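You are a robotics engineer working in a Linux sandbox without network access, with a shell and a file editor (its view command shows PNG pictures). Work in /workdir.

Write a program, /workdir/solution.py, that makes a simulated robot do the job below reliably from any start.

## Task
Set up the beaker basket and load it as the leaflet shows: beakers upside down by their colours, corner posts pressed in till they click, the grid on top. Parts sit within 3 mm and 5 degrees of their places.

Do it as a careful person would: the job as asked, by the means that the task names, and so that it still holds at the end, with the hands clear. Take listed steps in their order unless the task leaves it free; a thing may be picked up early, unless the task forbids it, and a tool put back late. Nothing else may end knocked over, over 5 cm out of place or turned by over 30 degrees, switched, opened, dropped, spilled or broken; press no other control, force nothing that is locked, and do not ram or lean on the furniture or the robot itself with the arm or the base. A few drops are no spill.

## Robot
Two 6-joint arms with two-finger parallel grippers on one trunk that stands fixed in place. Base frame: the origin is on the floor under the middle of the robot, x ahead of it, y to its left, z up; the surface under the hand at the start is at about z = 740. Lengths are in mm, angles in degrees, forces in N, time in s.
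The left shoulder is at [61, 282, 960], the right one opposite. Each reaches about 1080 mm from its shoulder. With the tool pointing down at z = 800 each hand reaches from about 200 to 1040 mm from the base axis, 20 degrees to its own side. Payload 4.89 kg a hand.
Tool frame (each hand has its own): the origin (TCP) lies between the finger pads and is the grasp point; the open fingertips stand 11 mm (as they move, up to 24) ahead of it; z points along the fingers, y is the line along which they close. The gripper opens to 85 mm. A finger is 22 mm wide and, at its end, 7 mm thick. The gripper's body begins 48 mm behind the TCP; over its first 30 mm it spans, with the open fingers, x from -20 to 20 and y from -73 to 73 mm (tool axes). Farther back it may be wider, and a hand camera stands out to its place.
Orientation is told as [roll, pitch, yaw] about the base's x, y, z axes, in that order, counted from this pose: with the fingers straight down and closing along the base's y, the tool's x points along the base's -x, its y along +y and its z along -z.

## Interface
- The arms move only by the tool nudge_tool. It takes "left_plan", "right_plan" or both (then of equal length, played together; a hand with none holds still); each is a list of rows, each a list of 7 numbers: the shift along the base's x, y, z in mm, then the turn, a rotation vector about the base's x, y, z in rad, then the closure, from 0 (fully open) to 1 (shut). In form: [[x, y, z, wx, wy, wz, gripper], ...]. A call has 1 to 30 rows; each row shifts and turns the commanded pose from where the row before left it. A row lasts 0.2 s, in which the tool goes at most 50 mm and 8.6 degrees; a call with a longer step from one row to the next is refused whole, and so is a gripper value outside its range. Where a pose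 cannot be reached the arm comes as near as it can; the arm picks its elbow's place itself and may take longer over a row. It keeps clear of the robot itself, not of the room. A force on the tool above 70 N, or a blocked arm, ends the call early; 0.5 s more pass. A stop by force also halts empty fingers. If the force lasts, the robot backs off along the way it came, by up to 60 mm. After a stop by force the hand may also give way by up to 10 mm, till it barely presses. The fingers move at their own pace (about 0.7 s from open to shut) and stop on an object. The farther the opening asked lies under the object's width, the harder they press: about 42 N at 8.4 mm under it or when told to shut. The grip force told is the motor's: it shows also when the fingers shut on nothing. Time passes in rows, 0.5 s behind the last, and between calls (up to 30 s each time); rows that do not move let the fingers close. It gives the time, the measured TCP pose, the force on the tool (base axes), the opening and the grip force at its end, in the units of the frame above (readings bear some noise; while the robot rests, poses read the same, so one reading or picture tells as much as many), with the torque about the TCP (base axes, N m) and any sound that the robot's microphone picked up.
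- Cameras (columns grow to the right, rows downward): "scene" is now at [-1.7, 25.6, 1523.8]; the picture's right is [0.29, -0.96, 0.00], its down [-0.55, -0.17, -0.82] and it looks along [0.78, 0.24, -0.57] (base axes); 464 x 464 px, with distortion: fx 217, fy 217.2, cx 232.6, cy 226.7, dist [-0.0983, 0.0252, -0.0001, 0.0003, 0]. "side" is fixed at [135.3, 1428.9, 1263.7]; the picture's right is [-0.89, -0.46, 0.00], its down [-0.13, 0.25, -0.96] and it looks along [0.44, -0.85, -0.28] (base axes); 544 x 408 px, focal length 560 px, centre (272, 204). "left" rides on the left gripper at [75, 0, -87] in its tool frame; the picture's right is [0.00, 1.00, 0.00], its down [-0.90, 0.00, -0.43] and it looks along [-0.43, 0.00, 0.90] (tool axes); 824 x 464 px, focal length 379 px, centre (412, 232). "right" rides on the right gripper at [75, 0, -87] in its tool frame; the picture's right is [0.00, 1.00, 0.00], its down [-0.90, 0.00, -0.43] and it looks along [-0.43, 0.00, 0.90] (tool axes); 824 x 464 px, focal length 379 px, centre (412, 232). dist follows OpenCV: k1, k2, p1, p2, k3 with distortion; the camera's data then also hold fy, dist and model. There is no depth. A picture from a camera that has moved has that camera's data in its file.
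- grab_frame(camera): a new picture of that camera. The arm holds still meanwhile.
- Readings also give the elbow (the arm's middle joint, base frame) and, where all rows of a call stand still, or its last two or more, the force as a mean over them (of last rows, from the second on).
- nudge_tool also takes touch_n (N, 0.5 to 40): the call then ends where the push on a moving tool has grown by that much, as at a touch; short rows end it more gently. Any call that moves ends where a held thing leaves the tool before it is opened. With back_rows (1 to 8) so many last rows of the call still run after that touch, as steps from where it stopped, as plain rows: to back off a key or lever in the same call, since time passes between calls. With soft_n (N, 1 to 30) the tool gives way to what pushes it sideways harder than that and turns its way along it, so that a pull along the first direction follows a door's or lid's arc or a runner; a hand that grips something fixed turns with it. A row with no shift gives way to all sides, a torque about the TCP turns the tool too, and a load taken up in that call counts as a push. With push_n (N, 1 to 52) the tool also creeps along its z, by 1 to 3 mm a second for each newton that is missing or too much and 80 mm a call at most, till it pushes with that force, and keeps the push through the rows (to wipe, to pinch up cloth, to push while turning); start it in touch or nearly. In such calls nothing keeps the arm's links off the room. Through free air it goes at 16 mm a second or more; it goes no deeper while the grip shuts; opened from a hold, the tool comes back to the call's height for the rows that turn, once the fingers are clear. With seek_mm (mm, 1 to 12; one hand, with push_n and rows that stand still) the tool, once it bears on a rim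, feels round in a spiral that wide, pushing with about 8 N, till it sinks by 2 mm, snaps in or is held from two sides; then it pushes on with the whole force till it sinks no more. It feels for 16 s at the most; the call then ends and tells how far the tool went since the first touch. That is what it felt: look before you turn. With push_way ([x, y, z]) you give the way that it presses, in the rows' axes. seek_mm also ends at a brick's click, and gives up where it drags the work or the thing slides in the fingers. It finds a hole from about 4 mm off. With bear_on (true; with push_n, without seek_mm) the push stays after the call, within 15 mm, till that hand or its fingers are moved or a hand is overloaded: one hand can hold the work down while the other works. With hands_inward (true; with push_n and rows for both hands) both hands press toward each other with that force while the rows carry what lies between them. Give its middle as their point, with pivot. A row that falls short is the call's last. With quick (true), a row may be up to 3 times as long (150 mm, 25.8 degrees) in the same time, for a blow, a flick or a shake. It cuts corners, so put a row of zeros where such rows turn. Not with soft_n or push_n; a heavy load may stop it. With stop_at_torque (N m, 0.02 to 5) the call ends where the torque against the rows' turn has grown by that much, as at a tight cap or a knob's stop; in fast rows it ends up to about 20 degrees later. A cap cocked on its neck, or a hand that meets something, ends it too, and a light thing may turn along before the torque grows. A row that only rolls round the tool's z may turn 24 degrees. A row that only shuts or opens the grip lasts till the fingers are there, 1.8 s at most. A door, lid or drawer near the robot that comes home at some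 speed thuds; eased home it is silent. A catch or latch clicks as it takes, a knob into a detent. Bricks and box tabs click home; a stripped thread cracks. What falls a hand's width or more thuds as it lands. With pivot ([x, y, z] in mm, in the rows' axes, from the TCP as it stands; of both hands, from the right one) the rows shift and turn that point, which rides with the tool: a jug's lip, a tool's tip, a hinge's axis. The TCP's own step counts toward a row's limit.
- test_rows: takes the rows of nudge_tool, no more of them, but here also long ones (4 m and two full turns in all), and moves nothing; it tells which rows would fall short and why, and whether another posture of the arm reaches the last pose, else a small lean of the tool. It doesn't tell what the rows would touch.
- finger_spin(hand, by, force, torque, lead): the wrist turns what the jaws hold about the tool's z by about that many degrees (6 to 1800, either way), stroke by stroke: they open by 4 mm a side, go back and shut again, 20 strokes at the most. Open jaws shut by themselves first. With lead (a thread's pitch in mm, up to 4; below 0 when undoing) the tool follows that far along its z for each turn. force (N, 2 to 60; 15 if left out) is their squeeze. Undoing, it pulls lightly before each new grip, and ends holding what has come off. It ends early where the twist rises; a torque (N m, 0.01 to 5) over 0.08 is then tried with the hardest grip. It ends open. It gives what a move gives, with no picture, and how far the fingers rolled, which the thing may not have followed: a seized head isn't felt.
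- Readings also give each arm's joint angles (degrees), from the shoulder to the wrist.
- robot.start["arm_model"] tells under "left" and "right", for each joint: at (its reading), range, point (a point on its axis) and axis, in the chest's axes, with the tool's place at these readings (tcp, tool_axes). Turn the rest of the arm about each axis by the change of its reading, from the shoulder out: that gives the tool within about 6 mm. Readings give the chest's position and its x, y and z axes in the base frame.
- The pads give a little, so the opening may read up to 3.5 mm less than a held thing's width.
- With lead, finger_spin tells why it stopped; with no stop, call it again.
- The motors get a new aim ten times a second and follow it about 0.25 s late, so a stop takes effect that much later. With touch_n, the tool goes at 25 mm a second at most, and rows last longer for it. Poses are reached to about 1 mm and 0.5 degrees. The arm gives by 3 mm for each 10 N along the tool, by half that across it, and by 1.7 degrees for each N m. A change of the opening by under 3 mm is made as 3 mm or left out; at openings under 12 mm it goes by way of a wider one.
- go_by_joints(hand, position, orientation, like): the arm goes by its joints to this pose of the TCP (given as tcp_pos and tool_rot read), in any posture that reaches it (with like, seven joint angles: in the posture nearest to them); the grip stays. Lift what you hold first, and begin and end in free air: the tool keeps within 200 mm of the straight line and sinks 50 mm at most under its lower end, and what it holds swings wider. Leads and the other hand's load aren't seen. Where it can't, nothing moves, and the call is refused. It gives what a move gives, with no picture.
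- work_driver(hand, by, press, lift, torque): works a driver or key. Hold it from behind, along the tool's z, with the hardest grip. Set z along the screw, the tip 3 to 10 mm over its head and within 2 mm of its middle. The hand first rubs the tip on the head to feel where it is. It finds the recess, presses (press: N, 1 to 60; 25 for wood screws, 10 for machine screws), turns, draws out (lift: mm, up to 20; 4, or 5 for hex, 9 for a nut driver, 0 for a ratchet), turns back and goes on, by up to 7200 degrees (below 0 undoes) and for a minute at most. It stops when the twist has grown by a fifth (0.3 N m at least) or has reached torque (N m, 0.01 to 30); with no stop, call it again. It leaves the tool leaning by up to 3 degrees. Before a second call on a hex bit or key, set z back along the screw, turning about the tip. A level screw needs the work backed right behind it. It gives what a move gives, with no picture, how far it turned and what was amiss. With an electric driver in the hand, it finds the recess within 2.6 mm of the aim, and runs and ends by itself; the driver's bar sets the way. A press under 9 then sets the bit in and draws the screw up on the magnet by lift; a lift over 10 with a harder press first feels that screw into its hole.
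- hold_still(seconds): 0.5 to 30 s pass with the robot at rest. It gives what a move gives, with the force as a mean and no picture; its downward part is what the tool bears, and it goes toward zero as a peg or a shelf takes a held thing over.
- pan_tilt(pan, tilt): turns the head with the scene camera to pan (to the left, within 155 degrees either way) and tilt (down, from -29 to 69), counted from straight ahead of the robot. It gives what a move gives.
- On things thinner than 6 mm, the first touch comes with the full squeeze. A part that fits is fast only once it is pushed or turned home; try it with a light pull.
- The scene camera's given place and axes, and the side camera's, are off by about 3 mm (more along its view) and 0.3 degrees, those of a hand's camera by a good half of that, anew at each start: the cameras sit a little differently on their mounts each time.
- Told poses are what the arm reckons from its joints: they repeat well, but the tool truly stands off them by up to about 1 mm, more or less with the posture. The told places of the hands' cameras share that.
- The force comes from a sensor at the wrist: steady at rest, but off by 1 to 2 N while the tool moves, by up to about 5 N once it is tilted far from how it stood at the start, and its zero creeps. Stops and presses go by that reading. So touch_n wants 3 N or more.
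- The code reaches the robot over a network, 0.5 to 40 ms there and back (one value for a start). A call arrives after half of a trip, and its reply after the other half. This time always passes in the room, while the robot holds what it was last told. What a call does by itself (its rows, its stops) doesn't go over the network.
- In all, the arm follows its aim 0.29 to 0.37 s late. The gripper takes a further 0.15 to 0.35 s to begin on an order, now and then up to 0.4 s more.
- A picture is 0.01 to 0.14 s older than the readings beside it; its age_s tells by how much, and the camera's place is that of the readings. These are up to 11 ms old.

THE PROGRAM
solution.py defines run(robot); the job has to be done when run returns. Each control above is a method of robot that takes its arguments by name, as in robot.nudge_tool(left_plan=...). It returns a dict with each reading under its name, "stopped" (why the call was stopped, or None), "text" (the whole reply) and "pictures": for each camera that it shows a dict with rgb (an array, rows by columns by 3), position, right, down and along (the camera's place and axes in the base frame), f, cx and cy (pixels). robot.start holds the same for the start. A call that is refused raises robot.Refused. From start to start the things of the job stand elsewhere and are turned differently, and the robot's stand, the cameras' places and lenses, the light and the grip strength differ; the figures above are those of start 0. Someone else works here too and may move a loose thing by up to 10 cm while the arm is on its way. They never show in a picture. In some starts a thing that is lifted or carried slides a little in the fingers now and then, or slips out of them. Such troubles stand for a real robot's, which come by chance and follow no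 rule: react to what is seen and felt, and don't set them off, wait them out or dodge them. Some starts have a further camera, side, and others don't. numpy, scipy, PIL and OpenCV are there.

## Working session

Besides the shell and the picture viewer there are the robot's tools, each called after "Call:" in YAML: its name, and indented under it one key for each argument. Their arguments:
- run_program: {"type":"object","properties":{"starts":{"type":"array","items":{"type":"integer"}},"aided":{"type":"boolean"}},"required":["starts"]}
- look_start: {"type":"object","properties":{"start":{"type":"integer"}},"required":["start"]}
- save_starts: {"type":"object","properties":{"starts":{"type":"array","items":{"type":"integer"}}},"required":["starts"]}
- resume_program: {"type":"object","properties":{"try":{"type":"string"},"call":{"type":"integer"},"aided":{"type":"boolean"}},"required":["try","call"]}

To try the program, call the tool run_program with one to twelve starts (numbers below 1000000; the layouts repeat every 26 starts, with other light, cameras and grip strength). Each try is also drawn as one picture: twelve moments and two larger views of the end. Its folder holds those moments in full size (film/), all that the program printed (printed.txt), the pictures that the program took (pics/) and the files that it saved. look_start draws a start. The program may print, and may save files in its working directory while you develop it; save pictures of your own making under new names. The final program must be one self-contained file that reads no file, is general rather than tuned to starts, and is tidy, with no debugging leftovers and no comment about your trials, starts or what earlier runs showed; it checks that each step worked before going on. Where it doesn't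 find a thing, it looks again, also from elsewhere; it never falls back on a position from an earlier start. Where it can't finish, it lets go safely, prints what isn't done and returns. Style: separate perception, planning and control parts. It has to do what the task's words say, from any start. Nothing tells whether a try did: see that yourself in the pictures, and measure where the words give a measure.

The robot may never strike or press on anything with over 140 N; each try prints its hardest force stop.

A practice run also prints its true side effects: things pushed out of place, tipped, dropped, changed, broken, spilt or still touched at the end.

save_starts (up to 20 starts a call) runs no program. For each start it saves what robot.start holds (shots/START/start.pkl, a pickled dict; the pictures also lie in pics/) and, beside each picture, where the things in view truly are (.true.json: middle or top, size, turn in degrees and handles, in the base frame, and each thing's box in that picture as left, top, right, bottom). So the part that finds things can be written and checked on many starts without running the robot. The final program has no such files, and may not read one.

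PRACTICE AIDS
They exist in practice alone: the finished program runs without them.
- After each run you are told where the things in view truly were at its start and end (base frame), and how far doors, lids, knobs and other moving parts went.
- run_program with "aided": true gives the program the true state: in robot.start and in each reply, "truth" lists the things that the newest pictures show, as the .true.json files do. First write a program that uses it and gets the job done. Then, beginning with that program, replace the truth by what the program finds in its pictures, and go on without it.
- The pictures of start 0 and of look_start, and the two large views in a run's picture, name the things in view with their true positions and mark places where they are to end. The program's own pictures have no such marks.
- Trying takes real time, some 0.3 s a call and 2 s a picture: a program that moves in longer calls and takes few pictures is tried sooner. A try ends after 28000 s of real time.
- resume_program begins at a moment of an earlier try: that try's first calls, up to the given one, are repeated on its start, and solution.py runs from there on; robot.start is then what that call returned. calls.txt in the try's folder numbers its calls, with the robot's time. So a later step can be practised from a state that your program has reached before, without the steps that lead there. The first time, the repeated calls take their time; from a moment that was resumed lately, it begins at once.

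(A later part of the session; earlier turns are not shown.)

```bash
cd /workdir && cat dev/src/60_job.py
```

```text
# ======================================================================================
# The job
# ======================================================================================

PART_COUNTS = {LONG_DIVIDER: 1, GRID: 1, BEAKERS["red"]: 4, BEAKERS["blue"]: 2, SHORT_DIVIDER: 2, POST: 4}
SURVEYS = {"right": [(620, -380, 0), (620, -120, 0), (800, -50, 18), (800, -300, 18)],
           "left": [(620, 560, 0), (620, 290, 0), (620, 20, 0), (790, 130, 22), (790, 480, 22)]}
CALIBRATION_VIEWS = {"left": [(-105, 10, 260), (-50, 0, 280), (0, 25, 300), (0, 0, 230), (50, 0, 280), (105, 10, 260)],
                     "right": [(-40, 10, 300), (0, 25, 420), (40, 10, 300)]}
SEARCH_YAWS = (0, 35, -35)
PRE_GRASP = 42.0
ENGAGED = {"divider": RIM - FLOOR, "beaker": RIM - FLOOR, "post": 16.0, "grid": 17.0}    # how deep parts go in
PRESS_FORCES = (20, 35, 50, 52)
MAX_TROUBLES, MAX_MOVES = 16, 70


@dataclass(eq=False)
class Load:
    """A part in a hand; the thing's pose still tells where it was taken from."""
    side: str
    thing: Thing
    grasp: Grasp


class Job:
    def __init__(self, robot):
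        readings = dict(robot.start)
        self.hands = {side: Hand(robot, side, readings) for side in SIDES}
        self.world = World()
        self.planner = Planner(self.world)
        self.steps = []              # the leaflet's steps, each a list of seats
        self.load = None
        self.busy_at = None          # where a part was last handled
        self.moves = 0

    # ---- Getting about and looking ----

    def load_balls(self, side):
        if self.load is None or self.load.side != side:
            return None
        return carried(part_balls(self.load.thing.kind), self.load.grasp.hold)

    def occupied_by(self, side):
        """Balls that cover an arm and what it carries."""
        hand, load = self.hands[side], self.load_balls(side)
        return hand.balls() if load is None else np.vstack([hand.balls(), carried(load, hand.tool)])

    def travel(self, side, goal, opening=None):
        hand, load = self.hands[side], self.load_balls(side)
        widest = max(hand.width, opening or 0)
        path = self.planner.route(side, hand.aim, goal, widest, load, self.occupied_by(OTHER[side]))
        if path is None:
            raise Trouble(f"no clear way for the {side} hand")
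        if opening is not None:
            hand.opening = opening
        hand.follow(path, 42.0 if load is None else 30.0)

    def park(self, side):
        if distance(self.hands[side].aim, PARKED[side]) > 10:
            self.travel(side, PARKED[side])

    def go(self, side, goal, opening=None):
        self.park(OTHER[side])
        self.travel(side, goal, opening)

    def look(self, side):
        return self.hands[side].look(self.hands[OTHER[side]])

    def look_at(self, side, target, angles, ignore=()):
        """Views of a point, one for each (yaw, lean, distance) from which it can be seen."""
        views = []
        for angle in angles:
            tool = self.planner.vantage(side, target, sightings(*angle), ignore)
            if tool is not None:
                self.go(side, tool, FULL_OPENING)
                views.append(self.look(side))
        return views

    def overview(self, yaw):
        views = {side: [] for side in SURVEYS}
        for side, stations in SURVEYS.items():
            for x, y, lean in stations:
                tool = pose_of((x, y, 1040 - lean), tool_rotation(yaw, lean))
                if solve_joints(side, tool) is not None:
                    self.go(side, tool, FULL_OPENING)
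                    views[side].append(self.look(side))
        return views

    # ---- Keeping track of things ----

    def take_stock(self, attempt):
        """Finds the basket, reads the leaflet, calibrates the cameras and finds the parts."""
        world = self.world
        world.things = []
        views = self.overview(SEARCH_YAWS[attempt % 3])
        for side in SIDES:
            balance_colours(self.hands[side].camera, views[side])
        everything = views["left"] + views["right"]
        world.table = find_table(everything)
        world.things = detect(world, BASKET, everything if attempt else views["left"], WORK_AREA, 1)
        if not world.things:
            raise Trouble("the basket was not found")
        colours = self.study_leaflet()
        self.calibrate_cameras()
        world.things += detect(world, BARE_BOARD, everything, WORK_AREA, 2)
        self.refresh(everything, WORK_AREA)
        identify_boards(world)
        self.steps = [[Seat(LONG_DIVIDER, pose_of((0, 0, FLOOR)))],
                      [Seat(SHORT_DIVIDER, pose_of((x, 0, FLOOR), turn(Z, 90))) for x in CROSS_SLOTS],
                      [Seat(BEAKERS[colour], pose_of((*cell, FLOOR))) for cell, colour in zip(CELLS, colours)],
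                      [Seat(POST, pose_of((*socket, RIM - POST_FOOT))) for socket in SOCKETS],
                      [Seat(GRID, pose_of((0, 0, RIM - POST_FOOT + POST_SHOULDER)))]]

    def study_leaflet(self):
        """Finds the leaflet and returns the colour that it gives to each cell."""
        for aside, angle in ((0, (0, 35, 420)), (150, (20, 35, 460)), (-150, (-10, 35, 460))):
            views = self.look_at("left", self.world.basket.middle + (230, aside, 70), [angle])
            leaflet = find_leaflet(views) if views else None
            colours = leaflet and read_leaflet(leaflet, views[0])
            if colours:
                self.world.things.append(leaflet)
                return colours
        raise Trouble("the leaflet could not be read")

    def calibrate_cameras(self):
        basket = self.world.basket
        for side in SIDES:
            views = self.look_at(side, apply(basket.pose, (0, 0, RIM)), CALIBRATION_VIEWS[side], [basket])
            pose = calibrate(self.hands[side].camera, views, basket.pose, basket_known=side != SIDES[0])
            if pose is None:
                raise Trouble("the views of the basket do not agree")
            basket.pose = levelled(pose)

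    def refresh(self, views, area):
        """Brings the loose parts within an area up to date with new views."""
        world = self.world
        for thing in world.loose(PART_COUNTS):
            points = apply(thing.pose, thing.kind.filled)
            in_sight = [view for view in views if world.unhidden(view, thing.kind, thing.pose, [thing]).sees(points) > 0.6]
            if is_within(area, thing.middle) and len(in_sight) >= 2:
                seen = examine(world, thing.kind, thing.pose, views, [thing])
                thing.pose, thing.quality = seen.pose, seen.quality
                if seen.quality < SURE:
                    world.things.remove(thing)
                    anew = detect(world, thing.kind, views, area_around(thing.middle, 60), 1)
                    best = max([thing] + anew, key=quality_of)
                    thing.pose, thing.quality = best.pose, best.quality
                    (world.things if best.quality >= PLAUSIBLE else world.doubted).append(thing)
        for kind in PART_COUNTS:
            if self.lacking(kind):
                world.things += detect(world, kind, views, area, self.lacking(kind))

    def lacking(self, kind):
        return PART_COUNTS[kind] - len(self.world.of_kind(kind))

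    def look_around(self, point):
        side = "left" if point[1] > 30 else "right"
        point = np.array([*point[:2], TABLE_Z + 20])
        views = self.look_at(side, point, [(-70, 5, 320), (0, 20, 340), (0, -10, 340), (70, 5, 320)], self.world.things)
        self.refresh(views, area_around(point, 170))

    def search(self, kinds):
        """Looks about, from one place after another, until all parts of these kinds are accounted for."""
        def whole_table(yaw):
            self.refresh(sum(self.overview(yaw).values(), []), WORK_AREA)

        places = sorted(self.world.boards, key=lambda board: board.kind is GRID_BOARD) + [self.world.basket]
        looks = ([(whole_table, SEARCH_YAWS[0])] + [(self.look_around, place.middle) for place in places]
                 + [(whole_table, yaw) for yaw in SEARCH_YAWS[1:]])
        for look, where in looks:
            if any(self.lacking(kind) for kind in kinds):
                look(where)

    def locate(self, side, thing):
        """Looks closely at a thing and its neighbours; tells whether it is surely there."""
        reach = 190 + 0.7 * thing.kind.radius
        for angles in ([(-50, 5, reach), (50, 5, reach)], [(75, 0, reach + 70), (0, 20, reach + 70), (-75, 0, reach + 70)]):
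            middle, thing.quality = thing.middle, 0.0
            self.refresh(self.look_at(side, middle, angles, [thing]), area_around(middle, 130))
            if thing not in self.world.things:
                return False
            if thing.quality >= SURE:
                return True
        return thing.quality >= PLAUSIBLE

    def track_basket(self, views):
        """Updates the basket's pose; tells whether the views show it."""
        world, basket = self.world, self.world.basket
        seen = examine(world, BASKET, basket.pose, views, [basket])
        if seen.quality < SURE:
            seen = max([seen] + detect(World(), BASKET, views, area_around(basket.middle, 130), 1), key=quality_of)
        if seen.quality >= PLAUSIBLE:
            world.move_basket(seen.pose)
        basket.quality = seen.quality
        return seen.quality >= PLAUSIBLE

    def misplaced(self, seat, views):
        """The seat's part as it is seen, if it is missing or out of place; else None."""
        goal = self.world.basket.pose @ seat.pose
        seen = examine(self.world, seat.kind, goal, views, [seat.part])
        apart, turned = mismatch(seat.kind, goal, seen.pose)
        return seen if apart > 2.3 or turned > 3.5 or seen.quality < PLAUSIBLE / 2 else None

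    def inspect(self, seats):
        """Looks at the basket from several sides and reopens those of the seats whose parts do not sit right."""
        world = self.world
        views = self.look_at("left", world.basket.middle, [(-70, 0, 300), (0, 10, 300), (70, 0, 300)], world.things)
        if not self.track_basket(views):
            raise Trouble("the basket cannot be made out")
        for seat in seats:
            seen = seat.part and self.misplaced(seat, views)
            if seen:
                world.things.remove(seat.part)
                world.things += [seen] * (seen.quality >= PLAUSIBLE)
                seat.part, seat.clicked = None, False

    # ---- Moving parts ----

    def reach_for(self, side, thing, grasp, stance):
        """Grips a thing; tells whether it was still there when the hand arrived."""
        hand, above = self.hands[side], backed_off(stance.tool, PRE_GRASP)
        clear = shifted(above, Z * (stance.lift - PRE_GRASP))
        self.busy_at = thing.middle
        self.go(side, clear, stance.opening)
        hand.follow([above])
        if not is_still_there(self.world, thing, self.look(side)):
            hand.follow([clear])
            return False
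        if hand.feel(stance.tool, 6, 4) and distance(hand.tool, stance.tool) > 3:
            raise Trouble(f"the fingers met something on their way to the {thing.kind.name}")
        hand.set_opening(grasp.width - grasp.squeeze)
        if not grasp.fits(hand.width):
            hand.set_opening(stance.opening)
            raise Trouble(f"the {thing.kind.name} is not between the fingers")
        return True

    def lift(self, height):
        hand = self.hands[self.load.side]
        top = shifted(hand.aim, Z * height)
        hand.follow([shifted(hand.aim, Z * 20)], 10)
        hand.follow([top], 30)

    def watch(self):
        """Views of the carried part from its own hand and, from the side, from the other hand."""
        load = self.load
        hand, other = self.hands[load.side], OTHER[load.side]
        target = apply(hand.tool @ load.grasp.hold, load.thing.kind.middle) - Z * 25
        occupied = self.occupied_by(load.side)
        swept = np.vstack([occupied - (0, 0, drop, 0) for drop in (0, 50, 100)])
        tool = self.planner.vantage(other, target, sightings_along(other, target, hand.tool[:3, 1]), other_arm=swept)
        views = []
        if tool is not None:
            self.travel(other, tool, FULL_OPENING)
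            views.append(self.look(other))
        return [self.look(load.side)] + views

    def line_up(self, move):
        """Measures the basket and how the part sits in the fingers; returns the stance that puts it in its place."""
        hand, load = self.hands[move.side], self.load
        views = self.watch() if move.seat else [self.look(move.side)]
        if not load.grasp.fits(hand.width):
            raise Trouble(f"the {load.thing.kind.name} slipped out of the fingers")
        if move.seat:
            if not self.track_basket(views):
                raise Trouble("the basket is not where it was")
            views[1:] = [registered(view, self.world.basket.pose) for view in views[1:]]
        load.grasp = replace(load.grasp, hold=measure_hold(load.thing.kind, hand.tool, load.grasp.hold, views))
        goal = self.world.basket.pose @ move.seat.pose if move.seat else move.place.tool @ move.grasp.hold
        stance = self.planner.stance(move.side, load.thing.kind, goal, load.grasp, (), move.place.lift, hand.tool)
        if stance is None:
            raise Trouble(f"there is no room for the hand with the {load.thing.kind.name}")
        return stance

    def lower(self, stance, engaged):
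        """Brings the carried part down from above the stance; tells whether it went all the way."""
        hand, above = self.hands[self.load.side], shifted(stance.tool, Z * stance.lift)
        if distance(hand.aim, above) > 15 or turn_between(hand.aim, above) > 15:
            self.go(hand.side, above)
        hand.follow([above, shifted(stance.tool, Z * (engaged + 7))], 25)
        hand.feel(shifted(stance.tool, -Z * 2.5), 5, 2.4)
        return hand.tool[2, 3] - stance.tool[2, 3] < 4.5

    def release(self, stance):
        hand, load = self.hands[self.load.side], self.load
        load.thing.pose = stance.tool @ load.grasp.hold
        self.world.things.append(load.thing)
        self.load = None
        hand.set_opening(stance.opening)
        hand.follow([shifted(hand.aim, Z * stance.lift)], 25)

    def put(self, move):
        hand, thing = self.hands[move.side], move.thing
        self.go(move.side, shifted(move.place.tool, Z * move.place.lift))
        hand.sounds.clear()
        for aside in (0.0, 0.0, 1.3, -1.3):
            stance = self.line_up(move)
            if distance(hand.aim, shifted(stance.tool, Z * stance.lift)) > 15:
                self.go(move.side, shifted(stance.tool, Z * stance.lift))
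                stance = self.line_up(move)
            stance.tool = shifted(stance.tool, np.cross(stance.tool[:3, 1], Z) * aside)
            if self.lower(stance, ENGAGED[thing.kind.form] if move.seat else 0.0):
                self.release(stance)
                return
            hand.follow([shifted(stance.tool, Z * stance.lift)], 15)
        raise Trouble(f"the {thing.kind.name} does not go into its place")

    def press_home(self, seat):
        """Takes a post that stands in its socket by the tip and presses on its shoulder until it clicks."""
        post = seat.part
        stances = self.planner.stances(POST, post.pose, [post], itertools.product(SIDES, PRESS_GRASPS))
        if not stances:
            raise Trouble("a corner post cannot be reached from above")
        (side, grasp), stance = min(stances.items(), key=lambda item: item[0][1].cost + item[1].cost)
        hand = self.hands[side]
        hand.sounds.clear()
        if not self.reach_for(side, post, grasp, stance):
            raise Trouble("a corner post does not stand where its socket was")
        for force in PRESS_FORCES:
            if not hand.heard_click():
                hand.press(force)
        seat.clicked = hand.heard_click()
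        hand.set_opening(stance.opening)
        hand.follow([shifted(stance.tool, Z * stance.lift)], 25)
        if not seat.clicked:
            raise Trouble("a corner post did not click")

    def fill_one(self, seats):
        """Moves one part to one of the empty seats, or a stage nearer to it."""
        kinds = {seat.kind for seat in seats}
        self.search(kinds)
        move = self.planner.transfer(self.world.loose(kinds), seats)
        if move is None:
            raise Trouble(f"no {seats[0].kind.form} was found that can be taken")
        if not self.locate(move.side, move.thing):
            return
        move = self.planner.transfer([move.thing], [seat for seat in seats if seat.kind is move.thing.kind])
        if move is None or not self.reach_for(move.side, move.thing, move.grasp, move.pick):
            return
        self.world.things.remove(move.thing)
        self.load = Load(move.side, move.thing, move.grasp)
        self.lift(move.pick.lift)
        self.put(move)
        if move.seat:
            move.seat.part, move.thing.placed = move.thing, True
            views = [self.look(side) for side in SIDES]
            if not self.track_basket(views) or self.misplaced(move.seat, views):
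                self.inspect([move.seat])

    def free_hands(self):
        """Puts back what is still held and raises both hands clear of everything."""
        load = self.load
        if load is not None:
            hand = self.hands[load.side]
            self.busy_at = hand.tool[:3, 3]
            if load.grasp.fits(hand.width):
                self.put_back()
            else:
                self.load = None
                hand.set_opening(load.grasp.opening)
        for hand in self.hands.values():
            short = self.planner.travel_height(()) + 30 - hand.aim[2, 3]
            if short > 0:
                hand.follow([shifted(hand.aim, Z * short)], 15)

    def put_back(self):
        load = self.load
        stances = self.planner.stances(load.thing.kind, load.thing.pose, (), [(load.side, load.grasp)])
        hand = self.hands[load.side]
        try:
            for stance in stances.values():
                hand.follow([shifted(hand.aim, Z * max(1.0, stance.tool[2, 3] + stance.lift - hand.aim[2, 3]))], 15)
                self.lower(stance, 20.0)
                self.release(stance)
        finally:
            if self.load is not None:
                self.load = None
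                if load.grasp.fits(hand.width):
                    hand.feel(shifted(hand.aim, Z * (TABLE_Z + 25 - hand.aim[2, 3])), 5, 4)
                hand.set_opening(load.grasp.opening)

    # ---- The whole of it ----

    def open_step(self):
        return next((seats for seats in self.steps if not all(seat.done for seat in seats)), None)

    def seats_in_sight(self):
        """The seats that can be checked: the dividers' until beakers hide them, and all others."""
        seats = sum(self.steps, [])
        hidden = any(seat.part for seat in seats if seat.kind.form == "beaker")
        return [seat for seat in seats if not (hidden and seat.kind.form == "divider")]

    def work(self, attempt):
        self.free_hands()
        if self.steps:
            self.inspect(self.seats_in_sight())
            if self.busy_at is not None:
                self.look_around(self.busy_at)
        else:
            self.take_stock(attempt)
        while (seats := self.open_step()) and self.moves < MAX_MOVES:
            self.moves += 1
            unpressed = [seat for seat in seats if seat.part and not seat.done]
            if unpressed:
                self.press_home(unpressed[0])
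            else:
                self.fill_one([seat for seat in seats if seat.part is None])
            if all(seat.done for seat in seats):
                self.inspect(self.seats_in_sight())

    def carry_out(self):
        for attempt in range(MAX_TROUBLES):
            try:
                self.work(attempt)
                break
            except Trouble as trouble:
                print(f"Trouble: {trouble}.")
        try:
            self.free_hands()
            for side in sorted(SIDES, key=lambda side: -self.hands[side].aim[2, 3]):
                self.park(side)
        except Trouble as trouble:
            print(f"The hands could not be drawn back: {trouble}.")
        undone = [seat.kind.name for seats in self.steps for seat in seats if not seat.done]
        if undone or not self.steps:
            print("Not done: " + (", ".join(undone) or "no part is in the basket") + ".")
        else:
            print("The basket is set up and loaded.")


def run(robot):
    Job(robot).carry_out()
```

```bash
cd /workdir && cat dev/tail.py && cat dev/off.py && cat dev/build.sh
```

```text
# ---------------- development only ----------------
import pickle, traceback, time
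np.set_printoptions(precision=1,suppress=True,linewidth=200)
class Spy:
    def __init__(s,robot):
        s.r=robot; s.start=robot.start; s.Refused=robot.Refused; s.n=0; s.truth=robot.start.get('truth',[]); s.last=robot.start
    def __getattr__(s,name):
        f=getattr(s.r,name)
        def call(**kw):
            s.n+=1; r=f(**kw); s.truth=r.get('truth',s.truth)
            if name!='grab_frame':
                s.last=r
                extra=[l for l in r['text'].split('\n') if not l.startswith(('left_','right_','time_s','chest','head','left joints','right joints')) and 'changed by as much' not in l]
                if extra: print('   #',s.n,extra)
            return r
        return call
def true_err(spy,kind,pose):
    name={'beaker':'juice beaker','basket':'beaker basket'}.get(kind.form,kind.name)
    c=apply(pose,{'basket':(0,0,32),'grid':(0,0,13.5)}.get(kind.form,kind.middle))
    ts=[t for t in spy.truth if t['name']==name]
    if not ts: return str(c)
    t=min(ts,key=lambda t:np.linalg.norm(t['centre']-c))
    a=0 if kind.round else wrap(2*(t['yaw']-heading(pose[:3,0])))/2
    return '(true-est %.1f %.1f %.1f y%.1f t%.1f)'%(*(t['centre']-c),a,t['tilt']-angle_between(pose[:3,2],Z))
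def run(robot):
    spy=Spy(robot); job=Job(spy); notes=[]; G=globals()
    def after(owner,name,log):
        f=owner[name] if isinstance(owner,dict) else getattr(owner,name)
        def g(*a,**k):
            r=f(*a,**k); t=log(r,*a)
            if t: print(spy.n,name,t)
            return r
        owner.__setitem__(name,g) if isinstance(owner,dict) else setattr(owner,name,g)
    E=lambda t:'%s q%.2f %s'%(t.kind.name,t.quality,true_err(spy,t.kind,t.pose))
    def state(h,other=None):
        return dict(n=spy.n,side=h.side,tool=h.tool,width=h.width,corr=h.camera.correction,cast=h.camera.cast,truth=spy.truth,table=job.world.table,balls=other and other.balls(),
            world=[(t.kind.name,t.pose,t.placed) for t in job.world.things],load=job.load and (job.load.side,job.load.thing.kind.name,job.load.grasp.hold,job.hands[job.load.side].tool))
    after(Hand,'look',lambda r,h,o:notes.append(state(h,o)))
    after(Job,'take_stock',lambda r,j,a:' '.join('%s%.2f'%(t.kind.name[:2],t.quality) for t in j.world.things))
    after(Job,'locate',lambda r,j,s,t:'%s %s %s'%(s,r,E(t)))
    after(Job,'track_basket',lambda r,j,v:'%d %s'%(len(v),E(j.world.basket)))
    after(Job,'look_around',lambda r,j,p:'%s lacking %s'%(p,[k.name for k in PART_COUNTS if j.lacking(k)]))
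    last={}
    after(G,'rated',lambda r,*a:last.update(t=r))
    after(G,'examine',lambda r,*a:last.update(e=r))
    after(G,'is_still_there',lambda r,w,t,v:'%s d%.1f %s'%(r,mismatch(t.kind,t.pose,last['t'].pose)[0],E(last['t'])))
    after(G,'measure_hold',lambda r,k,tool,hold,v:'%d %s slid %.1f %.1f q%.2f %s'%(len(v),k.name,*mismatch(k,r,hold),last['t'].quality,true_err(spy,k,tool@r)))
    after(Job,'misplaced',lambda r,j,s,v:'%s d%.1f a%.1f %s'%(bool(r),*mismatch(s.kind,j.world.basket.pose@s.pose,last['e'].pose),E(last['e'])))
    def low(r,j,st,e):
        h=j.hands[j.load.side]; return '%s %s %s lean %.0f %s'%(r,h.side,h.tool[:3,3]-st.tool[:3,3],angle_between(h.tool[:3,2],-Z),true_err(spy,j.load.thing.kind,h.tool@j.load.grasp.hold))
    after(Job,'lower',low)
    after(Hand,'press',lambda r,h,f:'%d %s F%s w%s'%(f,h.tool[:3,3],h.reading('ft_force'),h.width))
    after(Planner,'transfer',lambda r,p,th,se:'NONE' if r is None else 'RELAY %s to %s'%(r.thing.middle,r.place.tool[:3,3]) if r.seat is None else '')
    try: job.carry_out()
    except Exception: print(traceback.format_exc())
    pickle.dump(notes+[state(job.hands['left'])],open('notes.pkl','wb'))
    print(' '*3000+'cpu',round(time.process_time()))
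import sys,glob,time; sys.path.insert(0,'/workdir/dev')
from util import datasets,dataset
for f in sorted(glob.glob('/workdir/dev/src/[0-6]*.py')): exec(compile(open(f).read(),f,'exec'))
np.set_printoptions(precision=2,suppress=True,linewidth=200)
def views_of(f):
    data,T=dataset(f); cams={s:Camera() for s in SIDES}; V=[]
    for tag,s,tool,w,p in data:
        v=View(p,cams[s],tool,w); v.tag=tag; v.side=s; V.append(v)
    for s in SIDES: balance_colours(cams[s],[v for v in V if v.side==s and v.tag=='survey'])
    return V,cams,T
def overlay(v,things,k=1,crop=None,sharp=False):
    im=cv2.resize(v.rgb[:,:,::-1],None,fx=k,fy=k,interpolation=cv2.INTER_CUBIC)
    for kind,pose in things:
        pts=(top_edges(kind,pose,v) if sharp else outline(kind,pose,v))[0]
        if kind.form=='leaflet': pts=kind.filled
        for p in v.project(apply(pose,pts))[0]:
            if abs(p).max()<3000: cv2.circle(im,tuple(np.round((p+.5)*k-.5).astype(int).tolist()),0 if kind.form!='leaflet' else 2,(255,0,255))
    return im
import util,pickle,os
CAM_R=np.array([[0,1,0],[-0.9026,0,-0.4305],[-0.4305,0,0.9026]]).T
KINDS={k.name:k for k in [BASKET,POST,GRID,LEAFLET,LONG_DIVIDER,SHORT_DIVIDER,BEAKER_BOARD,GRID_BOARD,*BEAKERS.values()]}
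def pic_view(path,cam,width=85):
    p=util.load(path); R=np.array([p[k] for k in('right','down','along')]).T
    tool=pose_of(p['position'],Rotation.from_matrix(R).as_matrix())@inverse(pose_of((75,0,-87),Rotation.from_matrix(CAM_R).as_matrix()))
    return View(p,cam,tool,width)
def world_of(note):
    w=World(); w.things=[Thing(KINDS[k],p,placed=pl) for k,p,pl in note['world']]; return w
def survey_of(run):
    N=pickle.load(open(run+'/notes.pkl','rb')); N=N['notes'] if isinstance(N,dict) else N
    fs=[f for f in sorted(glob.glob(run+'/pics/*.png')) if '/000_' not in f]; cams={s:Camera() for s in SIDES}
    V=[]
    for f in fs[:19]:
        s='left' if 'left' in f[-10:] else 'right'; v=pic_view(f,cams[s]); v.side=s; v.file=f; V.append(v)
    w=world_of(N[0]); S=V[:9]
    for s in SIDES:
        balance_colours(cams[s],[v for v in S if v.side==s])
    if os.path.exists(run+'/cal.pkl'): 
        for s,c in pickle.load(open(run+'/cal.pkl','rb')).items(): cams[s].correction=c
    else:
        for s in SIDES: calibrate(cams[s],[v for v in V[10:] if v.side==s],w.basket.pose,True)
        pickle.dump({s:cams[s].correction for s in SIDES},open(run+'/cal.pkl','wb'))
    w.table=find_table(S)
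    return V,w,N[0]['truth']
def pic_of_call(run):
    ns=[int(l.split()[0]) for l in open(run+'/calls.txt') if 'grab_frame' in l]
    return dict(zip(ns,[f for f in sorted(glob.glob(run+'/pics/*.png')) if '/000_' not in f]))
def note_view(run,n):
    cam=Camera(); cam.correction=n['corr']; cam.cast=n['cast']
    return View(util.load(pic_of_call(run)[n['n']]),cam,n['tool'],n['width'])
#!/bin/bash
cd /workdir; cat dev/src/*.py > solution.py; [ "$1" = dev ] && cat dev/tail.py >> solution.py; python3 -c "import solution" ; rm -rf __pycache__
```

```bash
cd /workdir && wc -l runs/011_*/printed.txt && sed -n 120,260p runs/011_start52/printed.txt | cut -c1-200
```

```text
  278 runs/011_start52/printed.txt
  274 runs/011_start61/printed.txt
  552 total
373 misplaced True d2.6 a5.8 corner post q1.00 (true-est 2.0 1.2 0.6 y0.0 t-5.8)
377 locate left True corner post q0.99 (true-est 0.7 -0.9 2.0 y0.0 t-4.3)
380 is_still_there True d0.2 corner post q0.93 (true-est 0.5 -0.8 2.0 y0.0 t-4.3)
388 track_basket 2 basket q0.83 (true-est 0.8 0.3 0.0 y0.3 t-0.0)
388 measure_hold 2 corner post slid 2.0 4.6 q0.47 (true-est 1.1 0.3 -0.3 y0.0 t-0.6)
390 lower True left [ 0.1 -0.1  1.1] lean 5 (true-est 1.1 -0.1 -0.1 y0.0 t-0.2)
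394 track_basket 2 basket q0.83 (true-est 0.7 0.6 0.0 y0.3 t-0.0)
394 misplaced True d2.4 a6.3 corner post q1.05 (true-est 1.6 1.4 2.9 y0.0 t-6.3)
401 track_basket 3 basket q0.92 (true-est 0.3 0.4 0.0 y0.3 t-0.0)
401 misplaced True d1.6 a4.7 corner post q1.00 (true-est 1.8 0.9 0.6 y0.0 t-4.7)
405 locate left True corner post q1.16 (true-est 0.8 -0.2 0.9 y0.0 t-1.0)
408 is_still_there True d0.2 corner post q1.09 (true-est 0.9 -0.3 0.9 y0.0 t-1.0)
416 track_basket 2 basket q0.82 (true-est 0.9 0.6 0.0 y0.3 t-0.0)
416 measure_hold 2 corner post slid 0.0 0.0 q0.82 (true-est -0.1 -0.3 0.7 y0.0 t0.9)
418 lower True left [ 0.3 -0.   1. ] lean 0 (true-est 0.8 0.0 -0.0 y0.0 t0.6)
422 track_basket 2 basket q0.80 (true-est 0.6 0.3 0.0 y0.4 t-0.0)
422 misplaced False d1.4 a2.4 corner post q1.17 (true-est 0.5 0.2 2.3 y0.0 t-2.4)
426 is_still_there True d0.7 corner post q0.96 (true-est 0.1 -0.1 1.0 y0.0 t-0.0)
   # 429 ['heard: snap']
429 press 20 [881.3 381.9 865. ] F[-5.6, 0.3, 18.4] w8.0
Trouble: the left hand fell short of its aim.
437 track_basket 3 basket q0.93 (true-est -0.4 0.2 0.0 y-0.4 t-0.0)
437 misplaced False d0.4 a0.4 red beaker q0.69 (true-est 0.1 0.4 -0.4 y0.0 t-0.4)
437 misplaced False d0.4 a0.6 red beaker q0.77 (true-est 0.2 -0.4 -0.3 y0.0 t-0.6)
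437 misplaced False d0.4 a0.1 blue beaker q0.60 (true-est -0.2 0.3 -0.4 y0.0 t-0.1)
437 misplaced False d0.4 a0.2 blue beaker q0.60 (true-est 0.2 -0.3 -0.4 y0.0 t-0.2)
437 misplaced False d0.8 a0.6 red beaker q0.72 (true-est -0.0 0.5 -0.6 y0.0 t-0.6)
437 misplaced False d1.0 a0.6 red beaker q0.74 (true-est -0.4 0.3 -0.8 y0.0 t-0.6)
437 misplaced True d2.0 a4.2 corner post q1.12 (true-est 1.3 0.6 1.6 y0.0 t-4.2)
437 misplaced False d2.2 a2.3 corner post q1.08 (true-est 0.3 0.5 2.2 y0.0 t-2.3)
445 look_around [881.2 382.1 822. ] lacking []
449 locate left True corner post q1.02 (true-est 0.6 -0.5 0.9 y0.0 t-1.1)
452 is_still_there True d0.1 corner post q0.97 (true-est 0.7 -0.6 0.9 y0.0 t-1.1)
460 track_basket 2 basket q0.04 (true-est 17.6 11.2 45.0 y-2.4 t22.0)
Trouble: the basket is not where it was.
463 lower True left [0.5 0.4 1.2] lean 1 (true-est 0.2 0.2 -0.3 y0.0 t-0.9)
472 track_basket 3 basket q0.90 (true-est 0.1 -0.1 0.0 y0.2 t-0.0)
472 misplaced True d8.0 a0.4 red beaker q0.63 (true-est 0.1 -0.4 -0.6 y0.0 t-0.4)
472 misplaced True d9.0 a0.7 red beaker q0.71 (true-est 0.2 0.3 0.2 y0.0 t-0.7)
472 misplaced True d8.2 a2.5 blue beaker q0.51 (true-est -1.5 -0.1 -0.4 y0.0 t-2.5)
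472 misplaced True d6.9 a7.9 blue beaker q0.51 (true-est -1.0 -4.6 -1.8 y0.0 t-7.9)
472 misplaced True d11.2 a0.5 red beaker q0.62 (true-est 0.0 0.1 -0.4 y0.0 t-0.5)
472 misplaced True d10.7 a0.6 red beaker q0.60 (true-est 0.3 0.3 -1.3 y0.0 t-0.6)
472 misplaced True d1.7 a3.8 corner post q0.97 (true-est 0.1 1.0 1.1 y0.0 t-3.8)
480 look_around [882.7 382.3 922.7] lacking ['blue beaker']
510 locate left True red beaker q0.72 (true-est 0.2 -0.2 -0.2 y0.0 t-0.3)
513 is_still_there False d0.2 red beaker q0.49 (true-est 0.4 -0.2 -0.2 y0.0 t-0.3)
518 locate left True red beaker q0.72 (true-est 0.4 -0.1 -0.2 y0.0 t-0.1)
521 is_still_there True d0.4 red beaker q0.54 (true-est 0.7 -0.3 -0.2 y0.0 t-0.1)
529 track_basket 2 basket q1.18 (true-est 0.2 -0.2 0.0 y0.2 t-0.0)
529 measure_hold 2 red beaker slid 0.0 0.0 q1.18 (true-est 0.4 0.0 0.1 y0.0 t-0.2)
531 lower True left [ 0.4 -0.1  0.1] lean 24 (true-est -0.5 -0.1 0.4 y0.0 t-0.3)
535 track_basket 2 basket q1.10 (true-est 0.3 0.1 0.0 y0.2 t-0.0)
535 misplaced False d0.2 a0.8 red beaker q0.74 (true-est -0.1 0.4 -0.5 y0.0 t-0.8)
540 locate left False blue beaker q0.49 (true-est -0.4 0.2 -0.0 y0.0 t-0.7)
570 locate left True blue beaker q0.64 (true-est -0.4 0.3 -0.7 y0.0 t-0.5)
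573 is_still_there True d0.7 blue beaker q0.56 (true-est 0.3 0.1 -0.7 y0.0 t-0.5)
581 track_basket 2 basket q0.77 (true-est 0.4 -0.3 0.0 y0.2 t-0.0)
581 measure_hold 2 blue beaker slid 1.0 0.2 q1.00 (true-est 0.8 0.8 0.8 y0.0 t-0.2)
583 lower True left [ 0.2  0.1 -0.2] lean 12 (true-est 0.1 0.4 0.7 y0.0 t-0.1)
587 track_basket 2 basket q0.77 (true-est 0.3 -0.2 0.0 y0.2 t-0.0)
587 misplaced True d3.8 a5.3 blue beaker q0.69 (true-est -2.7 -1.5 -1.7 y0.0 t-5.3)
594 track_basket 3 basket q0.89 (true-est 0.2 -0.1 0.0 y0.3 t-0.0)
594 misplaced False d0.3 a0.2 blue beaker q0.58 (true-est 0.0 0.5 -0.5 y0.0 t-0.2)
604 locate left True red beaker q0.69 (true-est 0.2 -0.3 -0.1 y0.0 t-0.1)
607 is_still_there True d0.2 red beaker q0.66 (true-est 0.4 -0.4 -0.1 y0.0 t-0.1)
615 track_basket 2 basket q1.04 (true-est 0.0 -0.0 0.0 y0.3 t-0.0)
615 measure_hold 2 red beaker slid 1.6 0.5 q1.03 (true-est 0.4 0.9 -0.6 y0.0 t-0.4)
617 lower True left [ 0.1 -0.3  0.1] lean 13 (true-est 0.7 0.9 0.4 y0.0 t-0.1)
621 track_basket 2 basket q1.01 (true-est 0.4 -0.0 0.0 y0.2 t-0.0)
621 misplaced False d1.3 a0.4 red beaker q0.66 (true-est -0.0 0.2 -1.1 y0.0 t-0.4)
632 locate left True red beaker q0.80 (true-est 0.0 -0.0 -0.1 y0.0 t-0.3)
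635 is_still_there True d0.1 red beaker q0.58 (true-est 0.1 -0.1 -0.2 y0.0 t-0.3)
643 track_basket 2 basket q0.87 (true-est 0.3 -0.3 0.0 y0.4 t-0.0)
643 measure_hold 2 red beaker slid 0.9 0.6 q1.03 (true-est 0.3 0.6 0.0 y0.0 t0.3)
645 lower True left [ 0.1 -0.4  0.4] lean 24 (true-est 0.1 0.6 0.1 y0.0 t-0.3)
649 track_basket 2 basket q0.80 (true-est 0.4 -0.8 0.0 y0.3 t-0.0)
649 misplaced False d1.8 a2.9 red beaker q0.70 (true-est -0.4 -1.1 0.2 y0.0 t-2.9)
660 locate left True blue beaker q0.68 (true-est 0.0 1.2 -0.6 y0.0 t-2.2)
663 is_still_there True d0.1 blue beaker q0.62 (true-est -0.1 1.3 -0.6 y0.0 t-2.2)
671 track_basket 2 basket q1.02 (true-est 0.1 -1.6 0.0 y0.3 t-0.0)
671 measure_hold 2 blue beaker slid 0.4 2.8 q0.54 (true-est 1.0 -0.5 -1.2 y0.0 t0.1)
673 lower True left [0.3 0.7 1.7] lean 27 (true-est 0.8 -0.0 -1.2 y0.0 t0.9)
677 track_basket 2 basket q0.66 (true-est 0.2 -0.2 0.0 y0.2 t-0.0)
677 misplaced False d2.3 a1.4 blue beaker q0.70 (true-est -1.3 1.4 -1.9 y0.0 t-1.4)
682 locate left True red beaker q0.76 (true-est 0.4 0.0 -0.2 y0.0 t-0.2)
685 is_still_there True d0.8 red beaker q0.52 (true-est 0.6 -0.8 -0.2 y0.0 t-0.2)
693 track_basket 2 basket q0.58 (true-est 0.4 0.1 0.0 y0.3 t-0.0)
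693 measure_hold 2 red beaker slid 0.0 0.0 q0.06 (true-est -0.3 0.3 -0.4 y0.0 t-0.1)
695 lower False left [-0.4 -0.6 56.1] lean 24 (true-est 0.2 0.2 0.4 y0.0 t-0.1)
699 track_basket 2 basket q0.58 (true-est 0.4 -0.1 0.0 y0.3 t-0.0)
699 measure_hold 2 red beaker slid 1.4 0.1 q0.76 (true-est 0.6 0.4 0.7 y0.0 t-0.2)
701 lower False left [-0.3  0.3 54.8] lean 24 (true-est 0.2 -0.1 0.7 y0.0 t-0.2)
705 track_basket 2 basket q0.66 (true-est -1.4 1.0 0.0 y0.3 t-0.0)
705 measure_hold 2 red beaker slid 9.2 2.5 q0.61 (true-est 1.6 1.1 -8.1 y0.0 t-2.5)
Trouble: there is no room for the hand with the red beaker.
715 track_basket 3 basket q0.63 (true-est 0.2 -0.1 0.0 y0.4 t-0.0)
715 misplaced True d3.4 a1.6 red beaker q0.01 (true-est -0.8 30.1 0.2 y0.0 t-1.6)
715 misplaced True d0.0 a0.0 red beaker q0.00 (true-est 2.8 31.9 -0.5 y0.0 t-0.0)
715 misplaced True d6.6 a5.0 blue beaker q0.26 (true-est -3.4 -3.1 4.9 y0.0 t-5.0)
715 misplaced True d3.1 a2.5 blue beaker q0.30 (true-est 1.5 3.0 1.6 y0.0 t-2.5)
715 misplaced True d0.0 a0.0 red beaker q0.00 (true-est -2.4 -29.0 -0.5 y0.0 t-0.0)
723 look_around [765.4 320.9 955. ] lacking ['red beaker', 'blue beaker']
752 look_around [760.2 -50.  748. ] lacking ['red beaker']
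761 look_around [765.3 555.5 748. ] lacking ['red beaker']
769 look_around [801.8 257.1 789. ] lacking ['red beaker']
819 locate left True red beaker q0.66 (true-est -0.5 0.3 -0.4 y0.0 t-0.5)
822 is_still_there True d0.5 red beaker q0.65 (true-est -0.0 0.1 -0.4 y0.0 t-0.5)
830 track_basket 2 basket q0.80 (true-est 0.2 0.3 0.0 y0.7 t-0.0)
830 measure_hold 2 red beaker slid 0.0 0.0 q0.22 (true-est -1.1 1.7 -19.2 y0.0 t1.7)
Trouble: there is no room for the hand with the red beaker.
835 lower False left [ 0.2 -0.1 20.7] lean 0 (true-est 1.2 0.4 -20.1 y0.0 t1.7)
843 track_basket 3 basket q0.64 (true-est 0.2 0.0 0.0 y4.0 t-0.0)
843 misplaced True d0.0 a0.0 long divider q0.11 (true-est -0.8 0.0 0.0 y4.0 t-0.0)
843 misplaced True d6.8 a2.6 short divider q0.00 (true-est -0.1 -31.3 -0.4 y-0.9 t-2.4)
843 misplaced True d3.1 a4.1 short divider q0.00 (true-est -3.6 33.8 1.0 y-1.2 t-3.9)
851 look_around [761.2 226.5 952.5] lacking ['red beaker', 'short divider']
851 transfer NONE
Trouble: no divider was found that can be taken.
857 track_basket 3 basket q0.63 (true-est 0.3 -0.1 0.0 y76.6 t-0.0)
865 look_around [761.2 226.5 952.5] lacking ['red beaker', 'short divider']
865 transfer NONE
Trouble: no divider was found that can be taken.
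871 track_basket 3 basket q0.63 (true-est 0.5 -0.2 0.0 y-89.8 t-0.0)
879 look_around [761.2 226.5 952.5] lacking ['red beaker', 'short divider']
879 transfer NONE
Trouble: no divider was found that can be taken.
885 track_basket 3 basket q0.64 (true-est 0.1 -0.0 0.0 y-89.8 t-0.0)
893 look_around [761.2 226.5 952.5] lacking ['red beaker', 'short divider']
893 transfer NONE
Trouble: no divider was found that can be taken.
899 track_basket 3 basket q0.63 (true-est 0.2 0.0 0.0 y-89.8 t-0.0)
907 look_around [761.2 226.5 952.5] lacking ['red beaker', 'short divider']
907 transfer NONE
Trouble: no divider was found that can be taken.
913 track_basket 3 basket q0.63 (true-est 0.2 -0.1 0.0 y-89.8 t-0.0)
921 look_around [761.2 226.5 952.5] lacking ['red beaker', 'blue beaker', 'short divider']
921 transfer NONE
Trouble: no divider was found that can be taken.
927 track_basket 3 basket q0.63 (true-est 0.2 -0.2 0.0 y-89.8 t-0.0)
935 look_around [761.2 226.5 952.5] lacking ['red beaker', 'blue beaker', 'short divider']
```

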